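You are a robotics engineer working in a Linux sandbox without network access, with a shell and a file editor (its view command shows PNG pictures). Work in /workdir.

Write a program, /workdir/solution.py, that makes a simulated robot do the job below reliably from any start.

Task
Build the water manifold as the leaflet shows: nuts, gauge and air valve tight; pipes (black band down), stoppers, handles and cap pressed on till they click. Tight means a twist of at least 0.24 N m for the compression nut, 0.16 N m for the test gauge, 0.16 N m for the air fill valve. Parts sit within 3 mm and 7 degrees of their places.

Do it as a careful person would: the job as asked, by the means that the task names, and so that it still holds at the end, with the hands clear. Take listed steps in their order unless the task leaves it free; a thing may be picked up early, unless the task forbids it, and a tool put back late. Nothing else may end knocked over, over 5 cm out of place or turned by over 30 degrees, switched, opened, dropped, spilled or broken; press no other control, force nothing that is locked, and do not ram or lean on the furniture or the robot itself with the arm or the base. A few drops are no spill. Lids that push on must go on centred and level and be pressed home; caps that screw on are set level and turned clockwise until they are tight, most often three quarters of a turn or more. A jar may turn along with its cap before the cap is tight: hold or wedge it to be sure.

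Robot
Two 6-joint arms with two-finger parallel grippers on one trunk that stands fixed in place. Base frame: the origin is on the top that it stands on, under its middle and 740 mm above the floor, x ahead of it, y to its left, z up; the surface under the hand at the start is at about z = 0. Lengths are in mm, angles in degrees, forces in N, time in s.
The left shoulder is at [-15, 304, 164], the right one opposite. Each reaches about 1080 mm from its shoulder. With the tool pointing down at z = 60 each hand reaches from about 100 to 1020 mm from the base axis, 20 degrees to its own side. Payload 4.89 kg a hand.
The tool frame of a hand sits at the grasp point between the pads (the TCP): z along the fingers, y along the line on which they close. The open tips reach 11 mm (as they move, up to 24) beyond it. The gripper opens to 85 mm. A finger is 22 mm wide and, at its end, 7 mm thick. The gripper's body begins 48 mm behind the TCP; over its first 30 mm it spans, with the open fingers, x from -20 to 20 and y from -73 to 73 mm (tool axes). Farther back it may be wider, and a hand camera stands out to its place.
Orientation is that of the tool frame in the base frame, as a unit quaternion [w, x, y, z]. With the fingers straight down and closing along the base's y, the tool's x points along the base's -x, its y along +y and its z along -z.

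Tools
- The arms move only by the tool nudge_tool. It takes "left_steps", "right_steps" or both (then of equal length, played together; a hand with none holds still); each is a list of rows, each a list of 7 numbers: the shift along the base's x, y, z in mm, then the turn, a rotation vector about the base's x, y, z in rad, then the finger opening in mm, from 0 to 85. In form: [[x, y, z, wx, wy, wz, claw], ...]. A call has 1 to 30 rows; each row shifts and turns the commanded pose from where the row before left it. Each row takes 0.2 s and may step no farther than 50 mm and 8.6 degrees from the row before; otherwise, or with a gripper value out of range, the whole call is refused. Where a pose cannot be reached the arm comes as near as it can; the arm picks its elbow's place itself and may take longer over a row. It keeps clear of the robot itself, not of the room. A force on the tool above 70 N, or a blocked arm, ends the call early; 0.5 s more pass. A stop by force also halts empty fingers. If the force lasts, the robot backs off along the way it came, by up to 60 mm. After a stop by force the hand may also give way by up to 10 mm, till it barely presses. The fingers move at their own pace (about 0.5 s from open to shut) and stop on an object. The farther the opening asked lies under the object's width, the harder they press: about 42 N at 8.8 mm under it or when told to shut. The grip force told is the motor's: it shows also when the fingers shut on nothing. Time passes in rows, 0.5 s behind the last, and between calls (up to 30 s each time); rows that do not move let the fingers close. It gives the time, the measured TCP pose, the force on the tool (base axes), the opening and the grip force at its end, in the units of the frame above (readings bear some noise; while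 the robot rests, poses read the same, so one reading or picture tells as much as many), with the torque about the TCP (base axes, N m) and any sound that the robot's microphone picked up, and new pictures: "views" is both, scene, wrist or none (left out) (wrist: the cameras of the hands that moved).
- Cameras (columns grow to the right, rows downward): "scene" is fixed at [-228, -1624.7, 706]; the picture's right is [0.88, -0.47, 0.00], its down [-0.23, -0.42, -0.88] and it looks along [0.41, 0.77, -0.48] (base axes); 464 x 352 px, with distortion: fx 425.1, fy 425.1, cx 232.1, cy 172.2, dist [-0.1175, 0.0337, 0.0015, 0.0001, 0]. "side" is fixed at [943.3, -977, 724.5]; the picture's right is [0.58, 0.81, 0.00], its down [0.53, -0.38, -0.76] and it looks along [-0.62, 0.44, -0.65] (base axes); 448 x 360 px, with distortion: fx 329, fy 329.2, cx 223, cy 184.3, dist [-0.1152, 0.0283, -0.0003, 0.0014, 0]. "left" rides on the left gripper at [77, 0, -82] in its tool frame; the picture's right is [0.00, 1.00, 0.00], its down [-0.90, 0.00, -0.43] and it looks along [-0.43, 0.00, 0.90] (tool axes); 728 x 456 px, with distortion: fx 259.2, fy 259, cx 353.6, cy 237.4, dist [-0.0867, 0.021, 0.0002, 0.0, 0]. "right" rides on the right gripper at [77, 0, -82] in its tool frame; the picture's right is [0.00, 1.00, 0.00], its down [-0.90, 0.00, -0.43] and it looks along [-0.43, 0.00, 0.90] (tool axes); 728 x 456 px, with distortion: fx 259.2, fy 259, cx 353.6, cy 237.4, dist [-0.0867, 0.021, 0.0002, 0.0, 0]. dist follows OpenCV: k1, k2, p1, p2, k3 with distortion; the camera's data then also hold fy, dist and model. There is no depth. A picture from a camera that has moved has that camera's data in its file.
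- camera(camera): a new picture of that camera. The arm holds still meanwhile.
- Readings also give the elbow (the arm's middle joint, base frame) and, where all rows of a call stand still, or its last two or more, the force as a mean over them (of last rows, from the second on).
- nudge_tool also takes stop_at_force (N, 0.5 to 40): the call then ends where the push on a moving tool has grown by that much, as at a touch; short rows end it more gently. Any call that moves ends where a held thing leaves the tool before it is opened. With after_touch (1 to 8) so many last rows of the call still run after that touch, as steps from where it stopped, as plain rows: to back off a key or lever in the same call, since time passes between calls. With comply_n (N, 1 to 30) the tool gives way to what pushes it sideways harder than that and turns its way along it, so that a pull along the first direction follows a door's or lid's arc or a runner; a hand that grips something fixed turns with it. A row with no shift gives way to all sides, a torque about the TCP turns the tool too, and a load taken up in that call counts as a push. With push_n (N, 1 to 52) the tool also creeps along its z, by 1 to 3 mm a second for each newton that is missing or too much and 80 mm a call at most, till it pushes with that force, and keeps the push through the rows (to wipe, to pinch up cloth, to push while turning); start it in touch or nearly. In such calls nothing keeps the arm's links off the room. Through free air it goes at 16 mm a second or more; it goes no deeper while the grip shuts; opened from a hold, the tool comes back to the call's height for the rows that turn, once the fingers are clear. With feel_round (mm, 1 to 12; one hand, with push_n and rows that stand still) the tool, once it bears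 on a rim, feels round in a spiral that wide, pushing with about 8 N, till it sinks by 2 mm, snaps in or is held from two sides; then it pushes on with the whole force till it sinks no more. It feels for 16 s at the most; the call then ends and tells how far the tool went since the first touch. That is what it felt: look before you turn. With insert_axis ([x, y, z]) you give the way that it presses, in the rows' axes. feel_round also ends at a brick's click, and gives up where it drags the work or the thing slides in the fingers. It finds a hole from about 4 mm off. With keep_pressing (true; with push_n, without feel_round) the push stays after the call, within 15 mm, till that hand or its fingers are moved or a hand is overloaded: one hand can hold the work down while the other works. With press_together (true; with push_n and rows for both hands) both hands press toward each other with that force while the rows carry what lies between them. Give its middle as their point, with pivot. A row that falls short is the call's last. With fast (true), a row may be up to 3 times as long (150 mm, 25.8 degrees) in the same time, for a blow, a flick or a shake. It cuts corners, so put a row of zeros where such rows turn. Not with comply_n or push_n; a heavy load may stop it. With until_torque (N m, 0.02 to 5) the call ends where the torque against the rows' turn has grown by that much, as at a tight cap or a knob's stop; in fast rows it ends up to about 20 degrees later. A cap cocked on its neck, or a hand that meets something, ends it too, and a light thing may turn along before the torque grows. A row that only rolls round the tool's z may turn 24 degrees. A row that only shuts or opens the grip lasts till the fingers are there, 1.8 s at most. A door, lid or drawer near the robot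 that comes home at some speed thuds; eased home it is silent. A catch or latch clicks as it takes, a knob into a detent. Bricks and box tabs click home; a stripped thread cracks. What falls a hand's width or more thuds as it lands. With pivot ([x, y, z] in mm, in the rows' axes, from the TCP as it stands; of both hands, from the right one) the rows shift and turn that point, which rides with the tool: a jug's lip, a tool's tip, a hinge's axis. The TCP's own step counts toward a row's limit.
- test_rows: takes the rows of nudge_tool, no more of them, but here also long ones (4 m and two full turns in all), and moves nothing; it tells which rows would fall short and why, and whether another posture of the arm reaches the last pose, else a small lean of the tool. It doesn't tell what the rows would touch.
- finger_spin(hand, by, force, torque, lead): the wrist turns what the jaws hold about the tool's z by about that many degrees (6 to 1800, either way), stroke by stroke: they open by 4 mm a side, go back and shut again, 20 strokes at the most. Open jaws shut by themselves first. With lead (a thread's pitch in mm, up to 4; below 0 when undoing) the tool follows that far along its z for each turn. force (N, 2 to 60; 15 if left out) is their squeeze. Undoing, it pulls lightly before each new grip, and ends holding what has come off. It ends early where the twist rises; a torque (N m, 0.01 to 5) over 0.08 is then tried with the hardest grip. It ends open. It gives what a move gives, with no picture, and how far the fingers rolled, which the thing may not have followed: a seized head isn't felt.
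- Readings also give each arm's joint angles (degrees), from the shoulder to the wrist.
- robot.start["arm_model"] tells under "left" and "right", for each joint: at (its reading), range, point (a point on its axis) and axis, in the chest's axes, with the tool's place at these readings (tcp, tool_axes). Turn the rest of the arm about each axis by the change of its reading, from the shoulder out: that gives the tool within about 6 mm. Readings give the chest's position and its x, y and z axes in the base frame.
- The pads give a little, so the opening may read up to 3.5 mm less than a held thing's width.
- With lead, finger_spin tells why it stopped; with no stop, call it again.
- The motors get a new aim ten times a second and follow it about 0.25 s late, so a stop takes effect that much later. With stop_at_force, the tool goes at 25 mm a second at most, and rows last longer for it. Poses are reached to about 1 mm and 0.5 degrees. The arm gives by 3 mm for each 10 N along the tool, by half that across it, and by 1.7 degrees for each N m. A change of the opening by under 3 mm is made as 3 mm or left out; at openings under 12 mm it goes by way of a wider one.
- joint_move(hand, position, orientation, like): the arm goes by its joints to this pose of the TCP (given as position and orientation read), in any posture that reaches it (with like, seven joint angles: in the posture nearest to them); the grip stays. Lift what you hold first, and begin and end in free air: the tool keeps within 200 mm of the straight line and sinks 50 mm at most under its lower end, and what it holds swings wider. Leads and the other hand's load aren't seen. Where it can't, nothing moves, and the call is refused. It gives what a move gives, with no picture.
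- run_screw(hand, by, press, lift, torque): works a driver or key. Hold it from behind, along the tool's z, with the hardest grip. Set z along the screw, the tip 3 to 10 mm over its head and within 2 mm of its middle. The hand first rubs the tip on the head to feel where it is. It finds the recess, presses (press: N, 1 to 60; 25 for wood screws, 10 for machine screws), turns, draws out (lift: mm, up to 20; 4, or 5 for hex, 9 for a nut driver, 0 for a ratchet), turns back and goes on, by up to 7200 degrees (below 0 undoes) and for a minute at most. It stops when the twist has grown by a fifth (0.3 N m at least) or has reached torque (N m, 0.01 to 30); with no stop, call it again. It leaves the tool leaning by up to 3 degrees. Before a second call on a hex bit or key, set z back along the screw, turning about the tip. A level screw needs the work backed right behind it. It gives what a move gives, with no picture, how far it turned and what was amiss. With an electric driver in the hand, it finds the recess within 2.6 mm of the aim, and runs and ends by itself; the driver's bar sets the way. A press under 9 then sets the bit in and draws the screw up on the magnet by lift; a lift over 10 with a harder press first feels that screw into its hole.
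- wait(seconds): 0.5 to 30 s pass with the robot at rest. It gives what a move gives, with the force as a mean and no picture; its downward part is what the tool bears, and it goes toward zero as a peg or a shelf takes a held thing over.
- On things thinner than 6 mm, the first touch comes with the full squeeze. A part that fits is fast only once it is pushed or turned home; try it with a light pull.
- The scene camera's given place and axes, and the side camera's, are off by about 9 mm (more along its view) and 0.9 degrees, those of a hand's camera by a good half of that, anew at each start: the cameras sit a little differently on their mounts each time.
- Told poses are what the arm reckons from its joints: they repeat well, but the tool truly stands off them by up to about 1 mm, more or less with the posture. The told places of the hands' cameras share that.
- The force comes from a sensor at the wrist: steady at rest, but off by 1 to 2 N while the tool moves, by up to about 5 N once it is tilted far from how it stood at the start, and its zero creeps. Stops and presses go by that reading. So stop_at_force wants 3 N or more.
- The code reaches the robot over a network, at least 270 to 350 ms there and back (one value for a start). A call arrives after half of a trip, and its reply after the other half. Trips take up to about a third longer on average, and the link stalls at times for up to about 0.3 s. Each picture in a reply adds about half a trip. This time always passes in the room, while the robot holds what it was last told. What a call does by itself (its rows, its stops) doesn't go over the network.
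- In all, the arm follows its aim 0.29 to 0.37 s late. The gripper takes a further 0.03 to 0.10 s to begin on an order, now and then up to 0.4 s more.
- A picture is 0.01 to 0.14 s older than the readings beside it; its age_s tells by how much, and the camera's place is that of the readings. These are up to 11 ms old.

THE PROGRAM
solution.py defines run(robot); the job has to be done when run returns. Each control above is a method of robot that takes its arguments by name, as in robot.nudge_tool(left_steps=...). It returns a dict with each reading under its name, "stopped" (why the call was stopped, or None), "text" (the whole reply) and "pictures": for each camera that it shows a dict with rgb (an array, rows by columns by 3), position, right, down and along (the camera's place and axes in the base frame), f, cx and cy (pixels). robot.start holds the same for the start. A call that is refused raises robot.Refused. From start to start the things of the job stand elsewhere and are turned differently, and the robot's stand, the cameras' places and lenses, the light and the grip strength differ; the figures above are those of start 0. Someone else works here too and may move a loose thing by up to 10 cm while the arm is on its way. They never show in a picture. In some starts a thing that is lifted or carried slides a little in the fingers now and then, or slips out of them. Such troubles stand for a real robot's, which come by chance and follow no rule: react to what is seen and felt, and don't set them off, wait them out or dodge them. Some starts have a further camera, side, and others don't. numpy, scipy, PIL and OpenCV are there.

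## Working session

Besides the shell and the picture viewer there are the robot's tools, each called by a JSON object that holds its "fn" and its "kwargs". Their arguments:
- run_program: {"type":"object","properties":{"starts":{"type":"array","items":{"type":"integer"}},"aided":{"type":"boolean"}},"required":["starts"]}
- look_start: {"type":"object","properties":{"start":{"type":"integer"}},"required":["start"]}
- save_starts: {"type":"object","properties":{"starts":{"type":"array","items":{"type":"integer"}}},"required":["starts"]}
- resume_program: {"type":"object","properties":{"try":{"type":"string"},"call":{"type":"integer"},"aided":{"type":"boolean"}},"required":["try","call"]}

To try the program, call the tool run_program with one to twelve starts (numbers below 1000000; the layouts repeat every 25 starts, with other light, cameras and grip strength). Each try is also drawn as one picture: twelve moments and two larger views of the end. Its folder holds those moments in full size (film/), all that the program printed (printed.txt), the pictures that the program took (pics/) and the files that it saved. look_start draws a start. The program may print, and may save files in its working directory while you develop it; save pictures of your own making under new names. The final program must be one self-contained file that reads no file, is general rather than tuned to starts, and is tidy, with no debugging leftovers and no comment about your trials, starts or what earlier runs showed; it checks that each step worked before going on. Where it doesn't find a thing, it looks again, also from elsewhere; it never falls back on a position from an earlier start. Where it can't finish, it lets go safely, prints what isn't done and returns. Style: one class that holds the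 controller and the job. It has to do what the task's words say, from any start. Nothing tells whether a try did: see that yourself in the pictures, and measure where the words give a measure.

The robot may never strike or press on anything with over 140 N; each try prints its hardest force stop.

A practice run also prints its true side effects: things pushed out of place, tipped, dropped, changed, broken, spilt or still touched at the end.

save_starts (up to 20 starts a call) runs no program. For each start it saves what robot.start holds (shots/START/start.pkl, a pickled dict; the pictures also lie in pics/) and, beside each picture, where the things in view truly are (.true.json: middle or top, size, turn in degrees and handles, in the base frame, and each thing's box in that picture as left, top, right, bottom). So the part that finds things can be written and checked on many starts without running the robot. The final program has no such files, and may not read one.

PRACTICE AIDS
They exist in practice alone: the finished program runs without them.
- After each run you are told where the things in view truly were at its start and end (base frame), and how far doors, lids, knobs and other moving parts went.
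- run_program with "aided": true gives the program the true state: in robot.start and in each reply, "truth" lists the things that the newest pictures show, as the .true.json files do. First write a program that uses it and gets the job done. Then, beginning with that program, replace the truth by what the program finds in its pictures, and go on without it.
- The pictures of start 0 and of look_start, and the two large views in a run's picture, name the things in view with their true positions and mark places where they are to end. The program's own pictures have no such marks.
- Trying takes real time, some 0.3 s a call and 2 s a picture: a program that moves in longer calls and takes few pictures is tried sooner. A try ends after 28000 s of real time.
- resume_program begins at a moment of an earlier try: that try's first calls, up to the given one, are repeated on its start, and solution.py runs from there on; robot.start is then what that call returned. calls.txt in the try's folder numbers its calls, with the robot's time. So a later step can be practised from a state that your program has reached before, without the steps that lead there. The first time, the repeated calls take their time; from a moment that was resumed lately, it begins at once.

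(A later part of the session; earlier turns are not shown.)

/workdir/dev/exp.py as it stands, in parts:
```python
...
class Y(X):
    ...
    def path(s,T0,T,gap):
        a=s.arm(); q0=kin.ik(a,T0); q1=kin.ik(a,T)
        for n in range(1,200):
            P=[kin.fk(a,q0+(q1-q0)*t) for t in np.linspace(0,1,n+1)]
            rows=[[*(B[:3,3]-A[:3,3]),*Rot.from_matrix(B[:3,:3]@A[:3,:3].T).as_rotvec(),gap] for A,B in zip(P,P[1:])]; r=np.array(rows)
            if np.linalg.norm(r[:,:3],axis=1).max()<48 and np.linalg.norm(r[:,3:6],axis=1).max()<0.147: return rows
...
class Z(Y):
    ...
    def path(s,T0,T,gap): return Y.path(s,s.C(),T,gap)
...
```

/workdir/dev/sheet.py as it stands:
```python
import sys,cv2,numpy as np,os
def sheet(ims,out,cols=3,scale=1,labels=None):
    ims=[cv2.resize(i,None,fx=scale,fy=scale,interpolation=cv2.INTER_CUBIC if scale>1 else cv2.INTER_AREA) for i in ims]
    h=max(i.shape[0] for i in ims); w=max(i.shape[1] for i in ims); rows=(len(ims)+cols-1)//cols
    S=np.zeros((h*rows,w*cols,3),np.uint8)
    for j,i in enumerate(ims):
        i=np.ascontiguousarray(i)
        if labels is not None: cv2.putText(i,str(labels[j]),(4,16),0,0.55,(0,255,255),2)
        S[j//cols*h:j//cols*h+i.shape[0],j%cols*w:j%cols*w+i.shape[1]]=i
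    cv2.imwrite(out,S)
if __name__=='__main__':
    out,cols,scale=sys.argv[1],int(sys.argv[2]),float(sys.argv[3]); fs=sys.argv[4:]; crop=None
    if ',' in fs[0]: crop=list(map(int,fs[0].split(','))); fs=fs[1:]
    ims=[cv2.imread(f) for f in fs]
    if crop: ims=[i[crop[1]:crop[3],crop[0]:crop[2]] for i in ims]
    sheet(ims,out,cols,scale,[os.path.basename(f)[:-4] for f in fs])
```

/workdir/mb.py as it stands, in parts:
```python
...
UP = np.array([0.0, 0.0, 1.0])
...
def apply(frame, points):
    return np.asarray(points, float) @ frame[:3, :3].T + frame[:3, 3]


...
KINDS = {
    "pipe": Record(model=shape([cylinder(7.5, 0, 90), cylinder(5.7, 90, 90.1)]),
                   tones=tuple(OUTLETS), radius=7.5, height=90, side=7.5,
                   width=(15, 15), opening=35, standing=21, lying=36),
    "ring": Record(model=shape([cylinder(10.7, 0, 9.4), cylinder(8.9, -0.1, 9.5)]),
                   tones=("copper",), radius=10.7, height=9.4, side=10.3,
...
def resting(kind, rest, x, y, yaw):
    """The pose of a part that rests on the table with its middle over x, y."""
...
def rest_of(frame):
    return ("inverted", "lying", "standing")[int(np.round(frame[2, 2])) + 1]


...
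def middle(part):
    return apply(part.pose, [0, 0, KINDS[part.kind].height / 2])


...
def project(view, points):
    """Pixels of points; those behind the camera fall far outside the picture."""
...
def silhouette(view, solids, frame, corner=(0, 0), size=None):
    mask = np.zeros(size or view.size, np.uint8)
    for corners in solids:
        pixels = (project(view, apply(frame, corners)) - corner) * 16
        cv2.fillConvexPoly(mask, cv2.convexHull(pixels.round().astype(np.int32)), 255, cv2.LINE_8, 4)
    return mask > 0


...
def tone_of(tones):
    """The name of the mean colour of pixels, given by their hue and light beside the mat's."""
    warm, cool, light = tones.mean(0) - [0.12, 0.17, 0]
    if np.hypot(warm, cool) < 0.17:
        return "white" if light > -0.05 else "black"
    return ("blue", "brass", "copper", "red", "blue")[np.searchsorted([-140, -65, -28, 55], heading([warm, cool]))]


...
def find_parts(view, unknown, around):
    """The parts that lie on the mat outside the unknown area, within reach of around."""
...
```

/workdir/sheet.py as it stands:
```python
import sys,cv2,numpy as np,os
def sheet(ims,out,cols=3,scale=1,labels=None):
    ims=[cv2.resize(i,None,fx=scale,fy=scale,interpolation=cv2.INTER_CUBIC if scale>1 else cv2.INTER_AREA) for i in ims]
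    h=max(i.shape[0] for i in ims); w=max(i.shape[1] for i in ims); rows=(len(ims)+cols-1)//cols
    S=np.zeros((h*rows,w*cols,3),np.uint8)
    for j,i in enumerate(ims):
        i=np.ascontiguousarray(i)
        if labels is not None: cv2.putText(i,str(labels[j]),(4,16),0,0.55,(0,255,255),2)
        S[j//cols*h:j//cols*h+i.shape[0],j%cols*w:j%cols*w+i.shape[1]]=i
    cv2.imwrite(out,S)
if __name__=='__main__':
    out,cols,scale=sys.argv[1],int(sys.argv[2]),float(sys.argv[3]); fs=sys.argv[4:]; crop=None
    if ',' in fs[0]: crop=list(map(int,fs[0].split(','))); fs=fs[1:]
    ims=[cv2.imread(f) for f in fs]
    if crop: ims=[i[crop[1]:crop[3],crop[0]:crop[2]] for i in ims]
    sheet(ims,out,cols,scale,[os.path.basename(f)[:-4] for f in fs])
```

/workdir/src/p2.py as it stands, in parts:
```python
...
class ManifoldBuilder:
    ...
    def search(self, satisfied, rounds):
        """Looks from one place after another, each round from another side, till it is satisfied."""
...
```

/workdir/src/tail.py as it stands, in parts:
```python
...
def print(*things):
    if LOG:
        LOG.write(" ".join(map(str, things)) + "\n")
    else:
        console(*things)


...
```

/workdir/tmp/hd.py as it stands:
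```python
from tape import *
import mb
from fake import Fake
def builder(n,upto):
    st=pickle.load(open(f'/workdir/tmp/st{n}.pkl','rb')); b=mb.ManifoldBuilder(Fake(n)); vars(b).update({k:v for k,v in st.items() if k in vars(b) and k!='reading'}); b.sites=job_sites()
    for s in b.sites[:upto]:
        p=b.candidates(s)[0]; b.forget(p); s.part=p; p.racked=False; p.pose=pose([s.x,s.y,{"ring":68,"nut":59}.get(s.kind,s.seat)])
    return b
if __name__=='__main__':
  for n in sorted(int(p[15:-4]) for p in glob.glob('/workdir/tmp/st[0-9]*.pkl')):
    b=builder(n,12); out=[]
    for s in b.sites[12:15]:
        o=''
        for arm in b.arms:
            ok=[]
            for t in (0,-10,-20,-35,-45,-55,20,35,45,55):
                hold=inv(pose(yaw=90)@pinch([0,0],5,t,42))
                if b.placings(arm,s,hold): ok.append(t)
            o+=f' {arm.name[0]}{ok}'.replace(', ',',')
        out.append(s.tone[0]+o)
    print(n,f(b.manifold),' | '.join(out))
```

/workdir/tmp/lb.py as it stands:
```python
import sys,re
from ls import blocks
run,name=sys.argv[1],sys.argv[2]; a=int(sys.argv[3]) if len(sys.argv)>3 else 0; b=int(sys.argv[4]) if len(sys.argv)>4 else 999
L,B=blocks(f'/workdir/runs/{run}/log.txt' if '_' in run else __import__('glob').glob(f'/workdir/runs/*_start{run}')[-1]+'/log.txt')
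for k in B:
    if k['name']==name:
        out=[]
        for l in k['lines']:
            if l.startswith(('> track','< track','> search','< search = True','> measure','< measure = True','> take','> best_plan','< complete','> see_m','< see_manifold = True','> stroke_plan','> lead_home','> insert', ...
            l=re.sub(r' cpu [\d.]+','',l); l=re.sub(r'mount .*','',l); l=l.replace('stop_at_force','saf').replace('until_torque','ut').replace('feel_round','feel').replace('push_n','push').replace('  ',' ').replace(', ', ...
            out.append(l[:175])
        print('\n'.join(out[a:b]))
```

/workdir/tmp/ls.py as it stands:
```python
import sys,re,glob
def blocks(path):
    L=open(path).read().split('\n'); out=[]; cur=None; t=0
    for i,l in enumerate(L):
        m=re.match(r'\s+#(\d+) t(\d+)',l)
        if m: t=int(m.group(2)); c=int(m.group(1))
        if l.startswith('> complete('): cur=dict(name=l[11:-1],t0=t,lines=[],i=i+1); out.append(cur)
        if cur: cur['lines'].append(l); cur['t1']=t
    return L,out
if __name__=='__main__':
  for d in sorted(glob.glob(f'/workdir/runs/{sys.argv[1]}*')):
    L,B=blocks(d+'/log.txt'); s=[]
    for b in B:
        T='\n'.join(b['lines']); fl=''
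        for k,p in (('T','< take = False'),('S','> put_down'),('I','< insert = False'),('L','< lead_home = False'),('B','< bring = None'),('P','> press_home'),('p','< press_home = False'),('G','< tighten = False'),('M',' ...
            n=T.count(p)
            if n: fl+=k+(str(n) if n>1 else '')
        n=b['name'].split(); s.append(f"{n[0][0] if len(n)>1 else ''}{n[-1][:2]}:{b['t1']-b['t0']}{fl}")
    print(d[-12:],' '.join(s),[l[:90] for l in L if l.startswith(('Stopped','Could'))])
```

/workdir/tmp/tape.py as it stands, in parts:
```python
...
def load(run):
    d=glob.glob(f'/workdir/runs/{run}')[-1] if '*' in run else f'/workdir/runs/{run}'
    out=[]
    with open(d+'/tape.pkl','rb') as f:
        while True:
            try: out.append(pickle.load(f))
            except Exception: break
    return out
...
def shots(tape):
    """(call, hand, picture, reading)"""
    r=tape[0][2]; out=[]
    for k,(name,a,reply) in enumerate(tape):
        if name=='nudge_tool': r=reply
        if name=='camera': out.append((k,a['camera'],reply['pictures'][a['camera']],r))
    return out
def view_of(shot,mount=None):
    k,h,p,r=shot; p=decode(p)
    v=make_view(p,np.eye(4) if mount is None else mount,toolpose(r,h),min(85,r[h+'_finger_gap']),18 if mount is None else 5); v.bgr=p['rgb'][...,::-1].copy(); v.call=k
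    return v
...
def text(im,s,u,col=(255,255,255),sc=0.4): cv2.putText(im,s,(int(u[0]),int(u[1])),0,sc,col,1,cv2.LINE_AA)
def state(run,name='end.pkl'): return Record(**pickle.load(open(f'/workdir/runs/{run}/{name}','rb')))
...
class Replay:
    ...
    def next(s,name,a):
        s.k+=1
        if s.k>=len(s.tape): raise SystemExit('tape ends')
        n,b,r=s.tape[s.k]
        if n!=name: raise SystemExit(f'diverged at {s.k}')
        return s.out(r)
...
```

```bash
cd /workdir/tmp; python3 lb.py 233 gauge | sed -n '1,125p' | grep -v picture | cut -c1-150 | awk 'NR<22 || (NR>62)' | head -64
```

```text
< best_plan = plan right direct=True cost=1.0 w=(49.5 52) white gauge standing [ 304.3 -425. ] dir -3 r165 s1.23 tool [304.1 -425.1 47.0] y30 t2
  #645 t1546 r 23r g68 [307.1 -423.7 137.5] y30 t2 68.0 F [-0.9 -0.4 0.3] Tz -0.03
 measured white gauge standing [ 304.4 -425.5] dir -2 r209 s1.20
  #647 t1549 r 1r g68 [307.2 -423.6 126.8] y30 t2 68.0 F [0.2 -0.5 0.1] Tz 0.0
  #648 t1550 r 1r g68 [306.7 -424.5 127.2] y30 t2 68.0 F [0.4 -0.5 0.1] Tz -0.02
  #649 t1554 r 17r g68 saf=8 [305.0 -425.9 47.4] y30 t2 68.0 F [0.3 -0.2 0.0] Tz -0.01
  #650 t1556 r 1r g0 [304.9 -425.8 47.6] y30 t2 50.0 F [0.4 -0.5 0.1] Tz -0.01
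  #651 t1558 r 2r g0 [304.8 -425.9 72.8] y30 t2 50.0 F [-0.1 -0.1 -1.2] Tz -0.05
  #652 t1565 r 28r g0 [71.3 -207.4 155.7] y-176 t2 50.0 F [-0.7 0.5 -1.2] Tz -0.03
  #654 t1568 r 6r g0 [167.0 -184.4 274.9] y-180 t-0 50.0 F [-0.3 0.2 -0.8] Tz -0.04
> overview()
  #656 t1577 r 23r g0 [330.1 -290.1 399.9] y-0 t0 50.0 F [-0.6 0.7 -1.3] Tz -0.05
  #658 t1580 r 3r g0 [329.3 -290.3 399.0] y0 t22 50.0 F [0.0 -0.3 -0.6] Tz -0.04
  #660 t1585 r 7r g0 [350.0 0.2 400.0] y-0 t5 50.0 F [0.2 0.0 -0.9] Tz -0.03
< overview = 3 items
< see_manifold = False
 manifold [171.5 -99.7 0.0 y-153.2] 
  #662 t1592 r 12r g0 [57.1 -171.1 154.5] y71 t2 50.0 F [0.4 0.1 -1.1] Tz -0.02
  #663 t1593 r 1r g0 [57.1 -171.5 116.3] y71 t2 50.0 F [-1.4 -0.2 2.5] Tz -0.01
< bring = [56.7 -171.3 109.6 y-108.2]
  #664 t1594 r 6r g0 saf=4 [56.8 -171.0 116.0] y72 t2 50.0 F [-1.1 0.2 0.9] Tz -0.01 STOP stopped in row 3 (right hand): the force on the tool changed
  #696 t1672 r 1r g0 [57.7 -169.9 153.8] y72 t2 50.4 F [-0.3 0.1 -1.7] Tz -0.04
> put_down()
  #697 t1675 r 10r g0 [160.7 76.6 91.3] y40 t2 50.4 F [0.3 -0.5 -0.7] Tz -0.03
  #698 t1676 r 1r g0 [160.2 74.9 57.8] y40 t2 50.4 F [0.5 -0.1 -0.9] Tz -0.02
  #699 t1679 r 6r g0 saf=3.5 [160.5 75.6 47.2] y40 t2 50.4 F [0.3 0.1 0.5] Tz -0.03 STOP stopped in row 6 (right hand): the force on the tool changed 
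  #700 t1681 r 2r g68 [160.5 75.0 92.2] y40 t2 68.0 F [0.7 0.4 0.6] Tz -0.04
< insert = False
< best_plan = plan right direct=True cost=0.6 w=(49.5 52) white gauge standing [160. 75.] dir -8 r208 s1.19 tool [159.9 74.9 47.0] y45 t2
  #701 t1682 r 1r g68 [162.0 76.2 137.2] y45 t2 68.0 F [-0.2 0.7 0.1] Tz -0.05
 measured white gauge standing [159.3 74.5] dir -1 r208 s1.19
  #703 t1684 r 1r g68 [160.6 75.7 127.5] y45 t2 68.0 F [0.4 1.0 0.3] Tz -0.01
  #704 t1685 r 1r g68 [161.2 76.5 126.1] y45 t2 68.0 F [0.6 0.8 0.7] Tz -0.01
  #705 t1690 r 17r g68 saf=8 [159.7 74.9 46.2] y45 t2 68.0 F [-0.1 0.2 0.1] Tz -0.01
  #706 t1692 r 1r g0 [159.9 74.7 46.5] y45 t2 50.8 F [-0.8 0.1 0.2] Tz -0.03
  #707 t1693 r 2r g0 [159.8 74.4 71.4] y45 t2 50.8 F [-0.3 0.1 -1.7] Tz -0.03
  #708 t1696 r 10r g0 [58.9 -170.6 153.1] y72 t2 50.8 F [-0.2 0.1 -0.1] Tz 0.01
 manifold [173.1 -98.9 0.0 y-152.8] 
  #710 t1698 r 1r g0 [59.2 -170.5 114.4] y72 t2 50.8 F [-0.3 -0.9 -0.7] Tz 0.01
  #711 t1700 r 1r g0 [58.7 -170.8 114.5] y72 t2 50.8 F [-0.7 0.7 2.6] Tz -0.04
< bring = [58.8 -171.1 108.5 y-107.8]
  #712 t1702 r 6r g0 saf=4 [58.4 -170.4 114.3] y72 t2 50.8 F [0.1 0.4 0.6] Tz -0.04 STOP stopped in row 3 (right hand): the force on the tool changed 
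  #713 t1707 r 1r g0 push=8 feel=3 [55.5 -172.4 109.2] y72 t1 50.8 F [-0.2 0.7 0.5] Tz -0.01 STOP stopped in row 1 (right hand): it sank and bears aga
< lead_home = False
  #714 t1708 r 1r g0 [58.9 -171.6 153.3] y72 t2 50.8 F [0.1 0.0 -0.9] Tz -0.05
  #715 t1710 r 1r g0 [58.7 -171.6 153.2] y72 t2 50.8 F [0.4 -0.1 -0.6] Tz -0.05
 manifold [173.0 -98.5 0.0 y-152.9] 
  #717 t1712 r 1r g0 [58.0 -170.6 114.6] y72 t2 50.8 F [0.2 0.5 -0.9] Tz -0.01
  #718 t1713 r 1r g0 [59.0 -171.1 114.8] y72 t2 50.8 F [-0.9 -0.3 0.3] Tz -0.01
< bring = [58.7 -170.6 108.5 y-107.9]
  #719 t1714 r 6r g0 saf=4 [58.5 -170.4 114.6] y72 t2 50.8 F [-0.3 0.5 1.3] Tz -0.01 STOP stopped in row 3 (right hand): the force on the tool changed
  #720 t1720 r 1r g0 push=8 feel=5 [55.5 -172.1 109.2] y72 t2 50.8 F [-0.2 -0.8 1.1] Tz -0.03 STOP stopped in row 1 (right hand): it sank and bears ag
< lead_home = False
  #721 t1721 r 1r g0 [59.1 -171.1 153.1] y72 t2 50.8 F [-0.7 0.0 -1.8] Tz -0.03
> put_down()
  #722 t1725 r 10r g0 [160.5 75.7 92.0] y40 t2 50.8 F [-0.3 -0.3 -0.4] Tz -0.02
  #723 t1726 r 1r g0 [160.7 75.6 57.4] y40 t2 50.8 F [0.2 0.8 -0.6] Tz 0.01
  #724 t1728 r 6r g0 saf=3.5 [160.8 75.4 46.7] y40 t2 50.8 F [-0.1 0.2 -0.1] Tz -0.01
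  #725 t1731 r 2r g68 [160.2 75.1 91.2] y40 t2 68.4 F [-0.5 -0.2 0.3] Tz -0.05
< insert = False
< best_plan = plan right direct=True cost=0.6 w=(49.5 52) white gauge standing [160. 75.] dir -6 r208 s1.19 tool [159.9 74.9 47.0] y45 t2
  #726 t1732 r 1r g68 [162.0 77.0 136.7] y45 t2 68.4 F [0.3 0.0 -0.2] Tz -0.03
 measured white gauge standing [159.3 74.1] dir -2 r207 s1.18
  #728 t1734 r 1r g68 [160.6 76.8 126.6] y45 t2 68.4 F [0.0 -0.6 0.2] Tz -0.02
```

View /workdir/runs/013_start233/film.png

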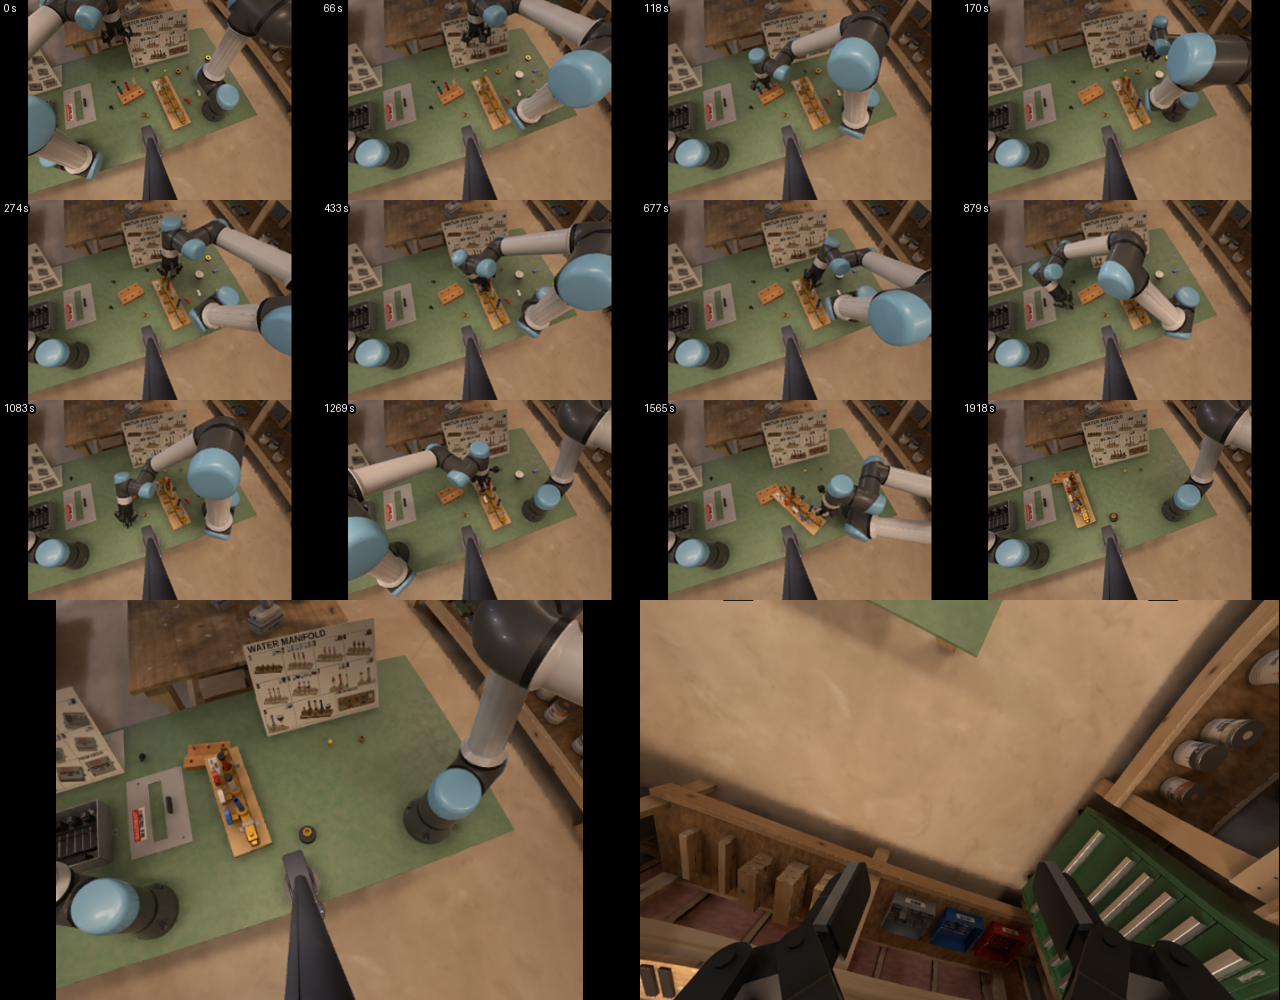

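```bash
cd /workdir/tmp; cat > ins.py <<'E'
import sys,re,glob
from ls import blocks
out={}
for d in sorted(glob.glob(f'/workdir/runs/{sys.argv[1]}*')):
    L,B=blocks(d+'/log.txt')
    for b in B:
        n=0; z0=None
        for l in b['lines']:
            m=re.match(r'< bring = \[(\S+) (\S+) (\S+)',l)
            if m: x0,y0,z0=map(float,m.groups()); s=''; continue
            if z0 is None: continue
            m=re.search(r'-> \[(\S+) (\S+) (\S+)\] yaw \S+ tilt (\S+)',l)
            if m:
                x,y,z,t=map(float,m.groups())
                s+=('f' if 'feel_round' in l else '')+f'{z-z0:.1f}'+('*' if 'snap' in l or 'click' in l else '')+(f'({((x-x0)**2+(y-y0)**2)**.5:.1f})' if 'feel_round' in l else '')+' '
            if l.startswith('< lead_home'):
                n+=1
                if n<3: out.setdefault(b['name'].split()[-1],[]).append(f"{d[-3:]}t{t:.0f}:{s.strip()}{'' if 'True' in l else ' X'}")
                z0=None
for k in sys.argv[2:]: print(k,' | '.join(out[k]),'\n')
E
python3 ins.py 013 valve cap gauge handle stopper
```

```text
valve 228t-35:-3.9 | 229t-35:-4.3 | 231t-55:-3.5 | 232t-55:-3.4 | 233t-44:6.5 f-1.3(2.1) X | 233t-45:6.0 f-0.9(1.9) X | 235t-35:-3.0 | 238t-55:-3.7 | 239t-56:0.9 f-4.2(1.1) | 240t45:-2.7 | 242t-35:-4.5 

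cap 228t1:-2.7 f-10.9(0.9) -12.4* -12.3 | 231t2:-6.5 -7.9* -8.0 | 232t2:-6.9 -8.3* -8.4 | 235t2:-10.6 -12.2* -12.2 | 238t-23:1.8 f-6.9(1.1) -8.0* -7.9 | 239t56:-4.6 -6.3* | 240t1:2.1 f-6.6(0.8) -8.1* | 242t58:2.2 f-6.2(6.4) -8.7* -8.8 

gauge 228t1:2.0 f-3.2(1.1) | 232t2:-3.3 | 233t1:6.4 f0.7(3.0) X | 233t1:5.7 f1.2(4.6) X | 235t22:1.7 f-3.2(8.1) | 236t2:-2.8 | 238t2:-3.1 | 239t2:-2.8 | 240t2:-2.8 | 242t3:-2.8 

handle 228t22:-7.0 -8.2* | 228t-37:1.5 f-6.2(1.9) -7.9* -7.9 | 228t2:-7.1 -8.1* | 229t2:0.7 f-6.9(0.3) -8.2* | 229t2:0.6 f-6.9(0.3) -8.3* | 229t2:0.8 f-6.9(1.3) -8.2* | 231t-36:-6.5 -8.3* -8.2 | 231t-56:-7.2 -8.8* | 232t-56:0.1 f-6.3(1.0) -8.0* | 232t2:0.8 f-7.1(0.9) -8.3* | 232t-57:-0.7 f-6.1(2.0) -8.6* | 233t-55:-6.9 -8.0* | 233t2:0.8 f-7.0(0.5) -8.3* -8.3 | 233t-56:0.5 f-8.5*(0.5) -8.9 | 235t-36:1.5 f-6.3(0.8) -7.9* -7.8 | 236t22:-7.1 -8.1* -8.1 | 236t-45:-6.5 -8.4* -8.4 | 236t-36:-5.1 -7.1* | 238t-38:-0.4 f-6.9(1.9) -9.1* -9.1 | 238t2:1.0 f-7.0(0.9) -8.1* -8.0 | 238t-13:-6.8 -7.9* | 239t-57:0.2 f-6.8(0.2) -8.3* -8.3 | 239t48:1.8 f-4.7(2.0) -6.8* | 240t12:1.4 f-5.3(0.5) -6.4* -6.4 | 240t2:-5.7 -6.8* | 242t23:-0.6 f-6.7(0.9) -8.3* -8.3 | 242t47:2.2 f-4.2(0.7) -6.0* -6.0 | 242t-47:1.2 f-6.6(0.7) -8.4* -8.4 

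stopper 228t-56:-12.9 -14.4* | 228t-56:-12.8 -14.9* -14.8 | 228t56:-14.5 -16.3* | 230t-57:-14.4 -16.1* -16.1 | 230t-47:-0.9 f-11.5(2.1) -13.3* -13.2 | 231t-57:-12.9 -14.9* -14.8 | 231t-57:-12.2 -14.3* -14.3 | 231t-58:-1.6 f-12.4(0.1) -14.7* -14.8 | 232t-57:-1.1 f-12.5(0.4) -14.9* | 232t-48:-1.0 f-13.3(1.9) -15.0* -14.9 | 232t-56:-13.8 -14.6 | 233t-56:-13.0 -15.0* | 233t-56:-12.5 -14.3* | 235t-57:-1.5 f-12.3(1.4) -14.0* -14.0 | 235t-58:-1.6 f-13.6*(0.7) -14.7 -14.7 | 236t-57:-1.5 f-13.3(0.9) -14.9* | 236t55:-3.6 -14.6 -14.5 | 238t-55:-2.1 f-12.6(2.1) -14.2* | 238t-56:-12.6 -14.2* -14.1 | 239t-56:-13.0 -14.5* | 240t57:11.6 f11.3(2.7) X | 240t55:11.5 f11.8(6.3) X | 240t-56:-1.2 f-12.4(1.2) -13.9* | 242t56:-4.3 -15.3 -15.2 | 242t-37:-2.3 f-12.9(2.2) -14.9* -14.9 
```

```bash
cd /workdir/tmp; for a in "228 valve" "235 valve" "231 blue nut" "242 white nut"; do set -- $a; r=$1; shift; echo "== $a"; python3 lb.py $r "$*" | grep -E "stroke_plan"; python3 lb.py $r "$*" | grep -c "ut="; python3 lb.py $r "$*" | tail -14 | sed -E 's/STOP stopped in row ([0-9]+) \([a-z]+ hand\): (.{25}).*/STOP\1 \2/' | cut -c1-150; done
```

```text
== 228 valve
< stroke_plan = strokes right t20 centre 87.5 sweep 175
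7
  #426 t966 r 23r g18 ut=0.24 [242.3 -24.5 83.3] y0 t20 23.5 F [-3.1 0.8 0.0] Tz 0.08
  #427 t972 r 23r g33 [231.0 -23.7 83.4] y-185 t20 32.4 F [-0.4 -1.2 0.5] Tz 0.09
  #428 t978 r 23r g18 ut=0.24 [242.7 -24.3 83.0] y0 t20 23.5 F [-3.5 0.6 -0.1] Tz 0.03
  #429 t983 r 23r g33 [230.9 -24.7 83.6] y-185 t20 32.4 F [-0.4 -0.5 -0.3] Tz 0.05
  #430 t989 r 23r g18 ut=0.24 [243.3 -23.0 83.0] y14 t20 23.5 F [2.8 -0.2 -0.5] Tz -0.3 STOP stopped in row 23 (right hand): the torque grew by the a
  #431 t990 r 1r g33 [242.9 -23.0 83.0] y15 t20 32.4 F [0.0 0.1 -0.3] Tz -0.02
  #432 t996 r 21r g33 [230.6 -24.1 82.6] y-185 t20 32.9 F [-1.1 -0.9 -0.2] Tz 0.08
> strain(valve 175)
  #433 t997 r 1r g0 [230.5 -24.2 82.7] y-185 t20 26.4 F [-1.5 -1.9 -0.1] Tz 0.08
  #434 t998 r 30r g0 ut=0.47 [230.5 -24.0 82.6] y-187 t20 26.4 F [-0.6 -2.3 -0.2] Tz 0.11 STOP stopped in row 3 (right hand): the torque grew by the a
< strain = 2 items
  #435 t1000 r 1r g33 [230.5 -24.0 82.6] y-187 t20 33.1 F [-0.1 -0.9 -0.3] Tz 0.07
  #436 t1004 r 13r g33 [238.9 9.4 160.7] y87 t20 33.1 F [-0.1 -0.7 -0.4] Tz 0.0
< tighten = True
== 235 valve
< stroke_plan = strokes right t20 centre 87.5 sweep 175
8
  #501 t1092 r 23r g18 ut=0.24 [306.6 44.2 83.1] y-0 t20 26.4 F [-4.9 -3.5 1.3] Tz 0.08
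  #502 t1098 r 23r g33 [294.8 44.8 82.7] y-185 t20 33.2 F [0.6 1.3 1.2] Tz -0.05
  #503 t1103 r 23r g18 ut=0.24 [306.4 44.2 82.4] y0 t20 23.6 F [-7.4 -2.8 1.4] Tz 0.12
  #504 t1110 r 23r g33 [295.3 45.3 82.9] y-185 t20 32.8 F [0.8 1.4 1.3] Tz -0.06
  #505 t1112 r 23r g18 ut=0.24 [296.9 48.0 82.6] y-225 t20 23.6 F [-0.5 0.2 0.8] Tz -0.34 STOP stopped in row 8 (right hand): the torque grew by the a
  #506 t1113 r 1r g33 [296.8 48.0 82.6] y-225 t20 32.8 F [1.4 0.5 0.6] Tz -0.05
  #507 t1115 r 6r g33 [295.3 45.3 82.3] y-185 t20 32.8 F [0.6 1.1 0.9] Tz -0.04
> strain(valve 175)
  #508 t1117 r 1r g0 [295.1 44.8 82.3] y-185 t20 26.4 F [0.1 -1.8 1.5] Tz -0.04
  #509 t1118 r 30r g0 ut=0.47 [295.1 45.0 82.2] y-188 t20 26.4 F [0.6 1.1 0.9] Tz -0.07 STOP stopped in row 4 (right hand): the torque grew by the a
< strain = 2 items
  #510 t1120 r 1r g33 [295.1 45.0 82.2] y-188 t20 33.2 F [0.7 1.2 1.0] Tz -0.06
  #511 t1124 r 13r g33 [303.0 78.5 160.1] y88 t20 33.2 F [1.2 0.1 -0.2] Tz -0.06
< tighten = True
== 231 blue nut
< stroke_plan = strokes right t28 centre 297.5 sweep 135
11
  #338 t732 r 18r g26 ut=0.3 [292.1 -76.4 89.5] y-130 t28 32.8 F [-1.1 -5.0 0.3] Tz 0.11
  #339 t737 r 18r g40 [304.9 -69.5 89.0] y5 t28 40.0 F [0.3 -0.7 -0.8] Tz -0.04
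  #340 t742 r 18r g26 ut=0.3 [292.0 -76.7 88.4] y-130 t28 32.3 F [-2.4 -0.7 -0.1] Tz 0.17
  #341 t746 r 18r g40 [304.9 -70.3 89.0] y5 t28 40.0 F [0.2 -0.7 -0.3] Tz -0.06
  #342 t750 r 18r g26 ut=0.3 [300.7 -78.0 88.5] y-61 t28 31.2 F [2.4 -1.0 -1.0] Tz -0.04 STOP stopped in row 11 (right hand): the torque grew by the a
  #343 t751 r 1r g40 [300.8 -77.9 88.5] y-60 t28 40.0 F [1.4 -0.6 -1.2] Tz 0.08
  #344 t754 r 9r g40 [304.6 -69.3 88.3] y5 t28 40.0 F [0.5 -0.6 0.0] Tz -0.05
> strain(blue nut 135)
  #345 t755 r 1r g0 [305.0 -70.0 88.5] y5 t28 33.9 F [0.8 -3.2 0.0] Tz -0.02
  #346 t762 r 30r g0 ut=0.6699999999999999 [304.2 -73.6 88.2] y-21 t28 31.7 F [0.1 -0.7 -1.0] Tz -0.11 STOP stopped in row 25 (right hand): the torque
< strain = 2 items
  #347 t764 r 1r g40 [304.3 -73.5 88.1] y-20 t28 40.8 F [0.7 -0.6 -1.2] Tz -0.01
  #348 t766 r 8r g40 [318.1 -110.6 164.8] y-63 t28 40.8 F [1.1 -1.2 -1.0] Tz 0.02
< tighten = True
== 242 white nut
< stroke_plan = strokes right t52 centre 360.0 sweep 30
46
  #249 t535 r 5r g26 ut=0.3 [301.8 -92.9 85.5] y-15 t52 33.6 F [4.8 0.6 -0.9] Tz -0.07
  #250 t538 r 5r g40 [302.1 -86.2 86.1] y15 t52 39.6 F [0.8 -1.7 -2.4] Tz -0.24
  #251 t541 r 5r g26 ut=0.3 [304.2 -93.4 86.2] y-15 t52 32.4 F [5.3 -5.2 -1.4] Tz -0.01
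  #252 t543 r 5r g40 [302.2 -87.2 85.1] y15 t52 39.6 F [0.1 -1.8 -2.6] Tz -0.23
  #253 t545 r 5r g26 ut=0.3 [303.3 -87.3 85.1] y13 t52 32.7 F [2.6 -1.8 -2.3] Tz -0.28 STOP stopped in row 3 (right hand): the torque grew by the a
  #254 t546 r 1r g40 [302.8 -87.2 85.0] y13 t52 39.9 F [0.3 -1.7 -1.9] Tz -0.24
  #255 t548 r 1r g40 [301.3 -87.7 85.2] y15 t52 39.9 F [0.6 -1.7 -2.8] Tz -0.24
> strain(white nut 30)
  #256 t549 r 1r g0 [301.4 -87.3 85.5] y15 t52 32.4 F [-0.1 -2.0 -2.7] Tz -0.2
  #257 t551 r 25r g0 ut=0.6599999999999999 [301.6 -87.7 85.5] y13 t52 32.4 F [1.0 -1.5 -2.6] Tz -0.21 STOP stopped in row 4 (right hand): the torque g
< strain = 2 items
  #258 t552 r 1r g40 [301.6 -87.6 85.4] y13 t52 40.5 F [0.9 -1.5 -2.4] Tz -0.22
  #259 t554 r 4r g40 [364.2 -90.9 140.3] y0 t52 40.5 F [0.4 -1.4 -2.2] Tz -0.17
< tighten = True
```

```bash
cd /workdir/tmp; grep -l crack ../runs/01*/log.txt; cat hd8.py; cat > lp.py <<'E'
from tape import *
import mb
for run,k,c in (('239',95,[450,121,7]),('240',58,[151,-95,7]),('229',55,[195,-444,7]),('240',68,[151,-95,7])):
    run='013_start'+run; T=load(run); S=state(run); s=next(s for s in shots(T) if s[0]==k); arm=[a for a in S.arms if a.name==s[1]][0]
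    v=view_of(s,arm.mount); c=np.array(c,float)
    n,lab,st,cen=cv2.connectedComponentsWithStats((~v.mat&~v.fingers).astype(np.uint8)); px=project(v,c).astype(int); l=lab[px[1],px[0]]
    blob=lab==l; print(run,k,st[l],tone_of(v.tone[blob]),v.tone[blob].mean(0))
    P=find_parts(v,v.fingers,c)
    print([(p.kind,p.tone,rest_of(p.pose),middle(p).round(),round(p.score,2)) for p in P if norm(middle(p)-c)<40])
    best=[]
    for yaw in range(0,360,15):
        d=silhouette(v,KINDS['pipe'].model.solids,resting('pipe','lying',*c[:2],yaw)); best.append(round((d&blob).sum()/(d|blob).sum(),2))
    print(best)
E
OMP_NUM_THREADS=1 python3 lp.py
```

```text
from hd import *
from terms import terms
def from_state(run,name='end.pkl'):
    st=pickle.load(open(glob.glob(f'/workdir/runs/*{run}')[-1]+'/'+name,'rb')); b=mb.ManifoldBuilder(Fake(0)); vars(b).update({k:v for k,v in st.items() if k in vars(b)}); return b
if __name__=='__main__':
    b=from_state('217'); s=b.sites[11]; p=b.candidates(s)[0]; print(middle(p),heading(p.pose[:,2]),f(b.rack),len(b.arms[0].shunned),len(b.arms[1].shunned))
    for arm in b.arms:
      for g in grasps(p):
        for T in g.tools:
            t=round(np.degrees(np.arctan2(T[2,0],-T[2,2])))
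            if t in (2,22,-22,45,-45): print(arm.name,g.width[0],t,round(heading(T[:,1])-90),terms(b,arm,T,g.opening,[p]),'||',terms(b,arm,backed(T,60),g.opening,[p]))
    import mapv; sheet([mapv.draw(vars(b),3)],'/workdir/tmp/a.png',1,1)
    T=load('012_start223'); b=from_state('223')
    for k in (555,565):
        r=T[k][2]; print(r['right_joint angles'],terms(b,b.arms[0],toolpose(r,'right'),55), r['text'][r['text'].index('out of reach'):][:330])
013_start239 95 [ 300  120   69   52 1205] blue [-0.1864453   0.61325336 -0.23866762]
[]
[np.float64(0.26), np.float64(0.16), np.float64(0.13), np.float64(0.11), np.float64(0.11), np.float64(0.11), np.float64(0.12), np.float64(0.15), np.float64(0.21), np.float64(0.42), np.float64(0.8), np.float64(0.54), np.float64(0.26), np.float64(0.16), np.float64(0.13), np.float64(0.11), np.float64(0.11), np.float64(0.11), np.float64(0.12), np.float64(0.15), np.float64(0.21), np.float64(0.42), np.float64(0.8), np.float64(0.54)]
013_start240 58 [ 251   69   20   89 1320] white [0.07147888 0.18934785 0.46813983]
[]
[np.float64(0.1), np.float64(0.11), np.float64(0.13), np.float64(0.19), np.float64(0.38), np.float64(0.82), np.float64(0.57), np.float64(0.26), np.float64(0.16), np.float64(0.12), np.float64(0.1), np.float64(0.1), np.float64(0.1), np.float64(0.11), np.float64(0.13), np.float64(0.19), np.float64(0.38), np.float64(0.82), np.float64(0.57), np.float64(0.26), np.float64(0.16), np.float64(0.12), np.float64(0.1), np.float64(0.1)]
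013_start229 55 [ 361  175   60   65 1266] red [ 0.78899616  0.0980977  -0.3671457 ]
[]
[np.float64(0.14), np.float64(0.2), np.float64(0.39), np.float64(0.73), np.float64(0.59), np.float64(0.29), np.float64(0.17), np.float64(0.13), np.float64(0.11), np.float64(0.11), np.float64(0.11), np.float64(0.12), np.float64(0.14), np.float64(0.2), np.float64(0.39), np.float64(0.73), np.float64(0.59), np.float64(0.29), np.float64(0.17), np.float64(0.13), np.float64(0.11), np.float64(0.11), np.float64(0.11), np.float64(0.12)]
013_start240 68 [ 241  171   41   84 1323] white [0.13028885 0.18363853 0.44772577]
[]
[np.float64(0.1), np.float64(0.11), np.float64(0.13), np.float64(0.19), np.float64(0.38), np.float64(0.82), np.float64(0.59), np.float64(0.28), np.float64(0.17), np.float64(0.13), np.float64(0.11), np.float64(0.1), np.float64(0.1), np.float64(0.11), np.float64(0.13), np.float64(0.19), np.float64(0.38), np.float64(0.82), np.float64(0.59), np.float64(0.28), np.float64(0.17), np.float64(0.13), np.float64(0.11), np.float64(0.1)]
```

```bash
cd /workdir/tmp; cat > ms.py <<'E'
from tape import *
import re
def measures(pattern,kind):
    for d in sorted(glob.glob(f'/workdir/runs/{pattern}*')):
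        run=os.path.basename(d); L=open(d+'/log.txt').read().split('\n'); got=[]; call=0
        for l in L:
            m=re.match(r'\s+#(\d+) picture',l)
            if m: call=int(m.group(1))
            m=re.match(r'\s+measured (\w+) '+kind+r' (\w+) \[\s*(\S+)\s+(\S+)\s*\] dir (\S+) r(\d+) s(\S+)',l)
            if m: got.append((call,m.group(2),float(m.group(3)),float(m.group(4)),float(m.group(5)),float(m.group(7))))
        if not got: continue
        Sh={s[0]:s for s in shots(load(run))}; S=state(run)
        for call,rest,x,y,dr,sc in got:
            s=Sh[call]; v=view_of(s,[a for a in S.arms if a.name==s[1]][0].mount)
            yield run,call,v,resting(kind,rest,x,y,dr+90*(rest=='lying')),rest,sc
def crop(v,c,half=28,z=2.6):
    px=project(v,c); x0,y0=np.clip(px.astype(int)-half,0,[728-2*half,456-2*half]); return cv2.resize(v.bgr[y0:y0+2*half,x0:x0+2*half],(130,130),interpolation=cv2.INTER_CUBIC)
def grid(ims,n,fn):
    ims=ims+[ims[0]*0]*(-len(ims)%n); cv2.imwrite(fn,np.vstack([np.hstack(ims[i:i+n]) for i in range(0,len(ims),n)]))
if __name__=='__main__':
    ims=[]
    for kind,half in (('nut',36),('cap',20)):
        for run,call,v,F,rest,sc in measures('013',kind):
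            if kind=='nut' and rest=='standing' and sc>1.33: continue
            im=crop(v,apply(F,KINDS[kind].height/2*UP),half); text(im,f'{run[-3:]}#{call} {rest[:3]} {sc}',(1,10),sc=0.33); ims.append(im)
    grid(ims,10,'a.png'); print(len(ims))
E
OMP_NUM_THREADS=1 python3 ms.py
```

```text
51
```

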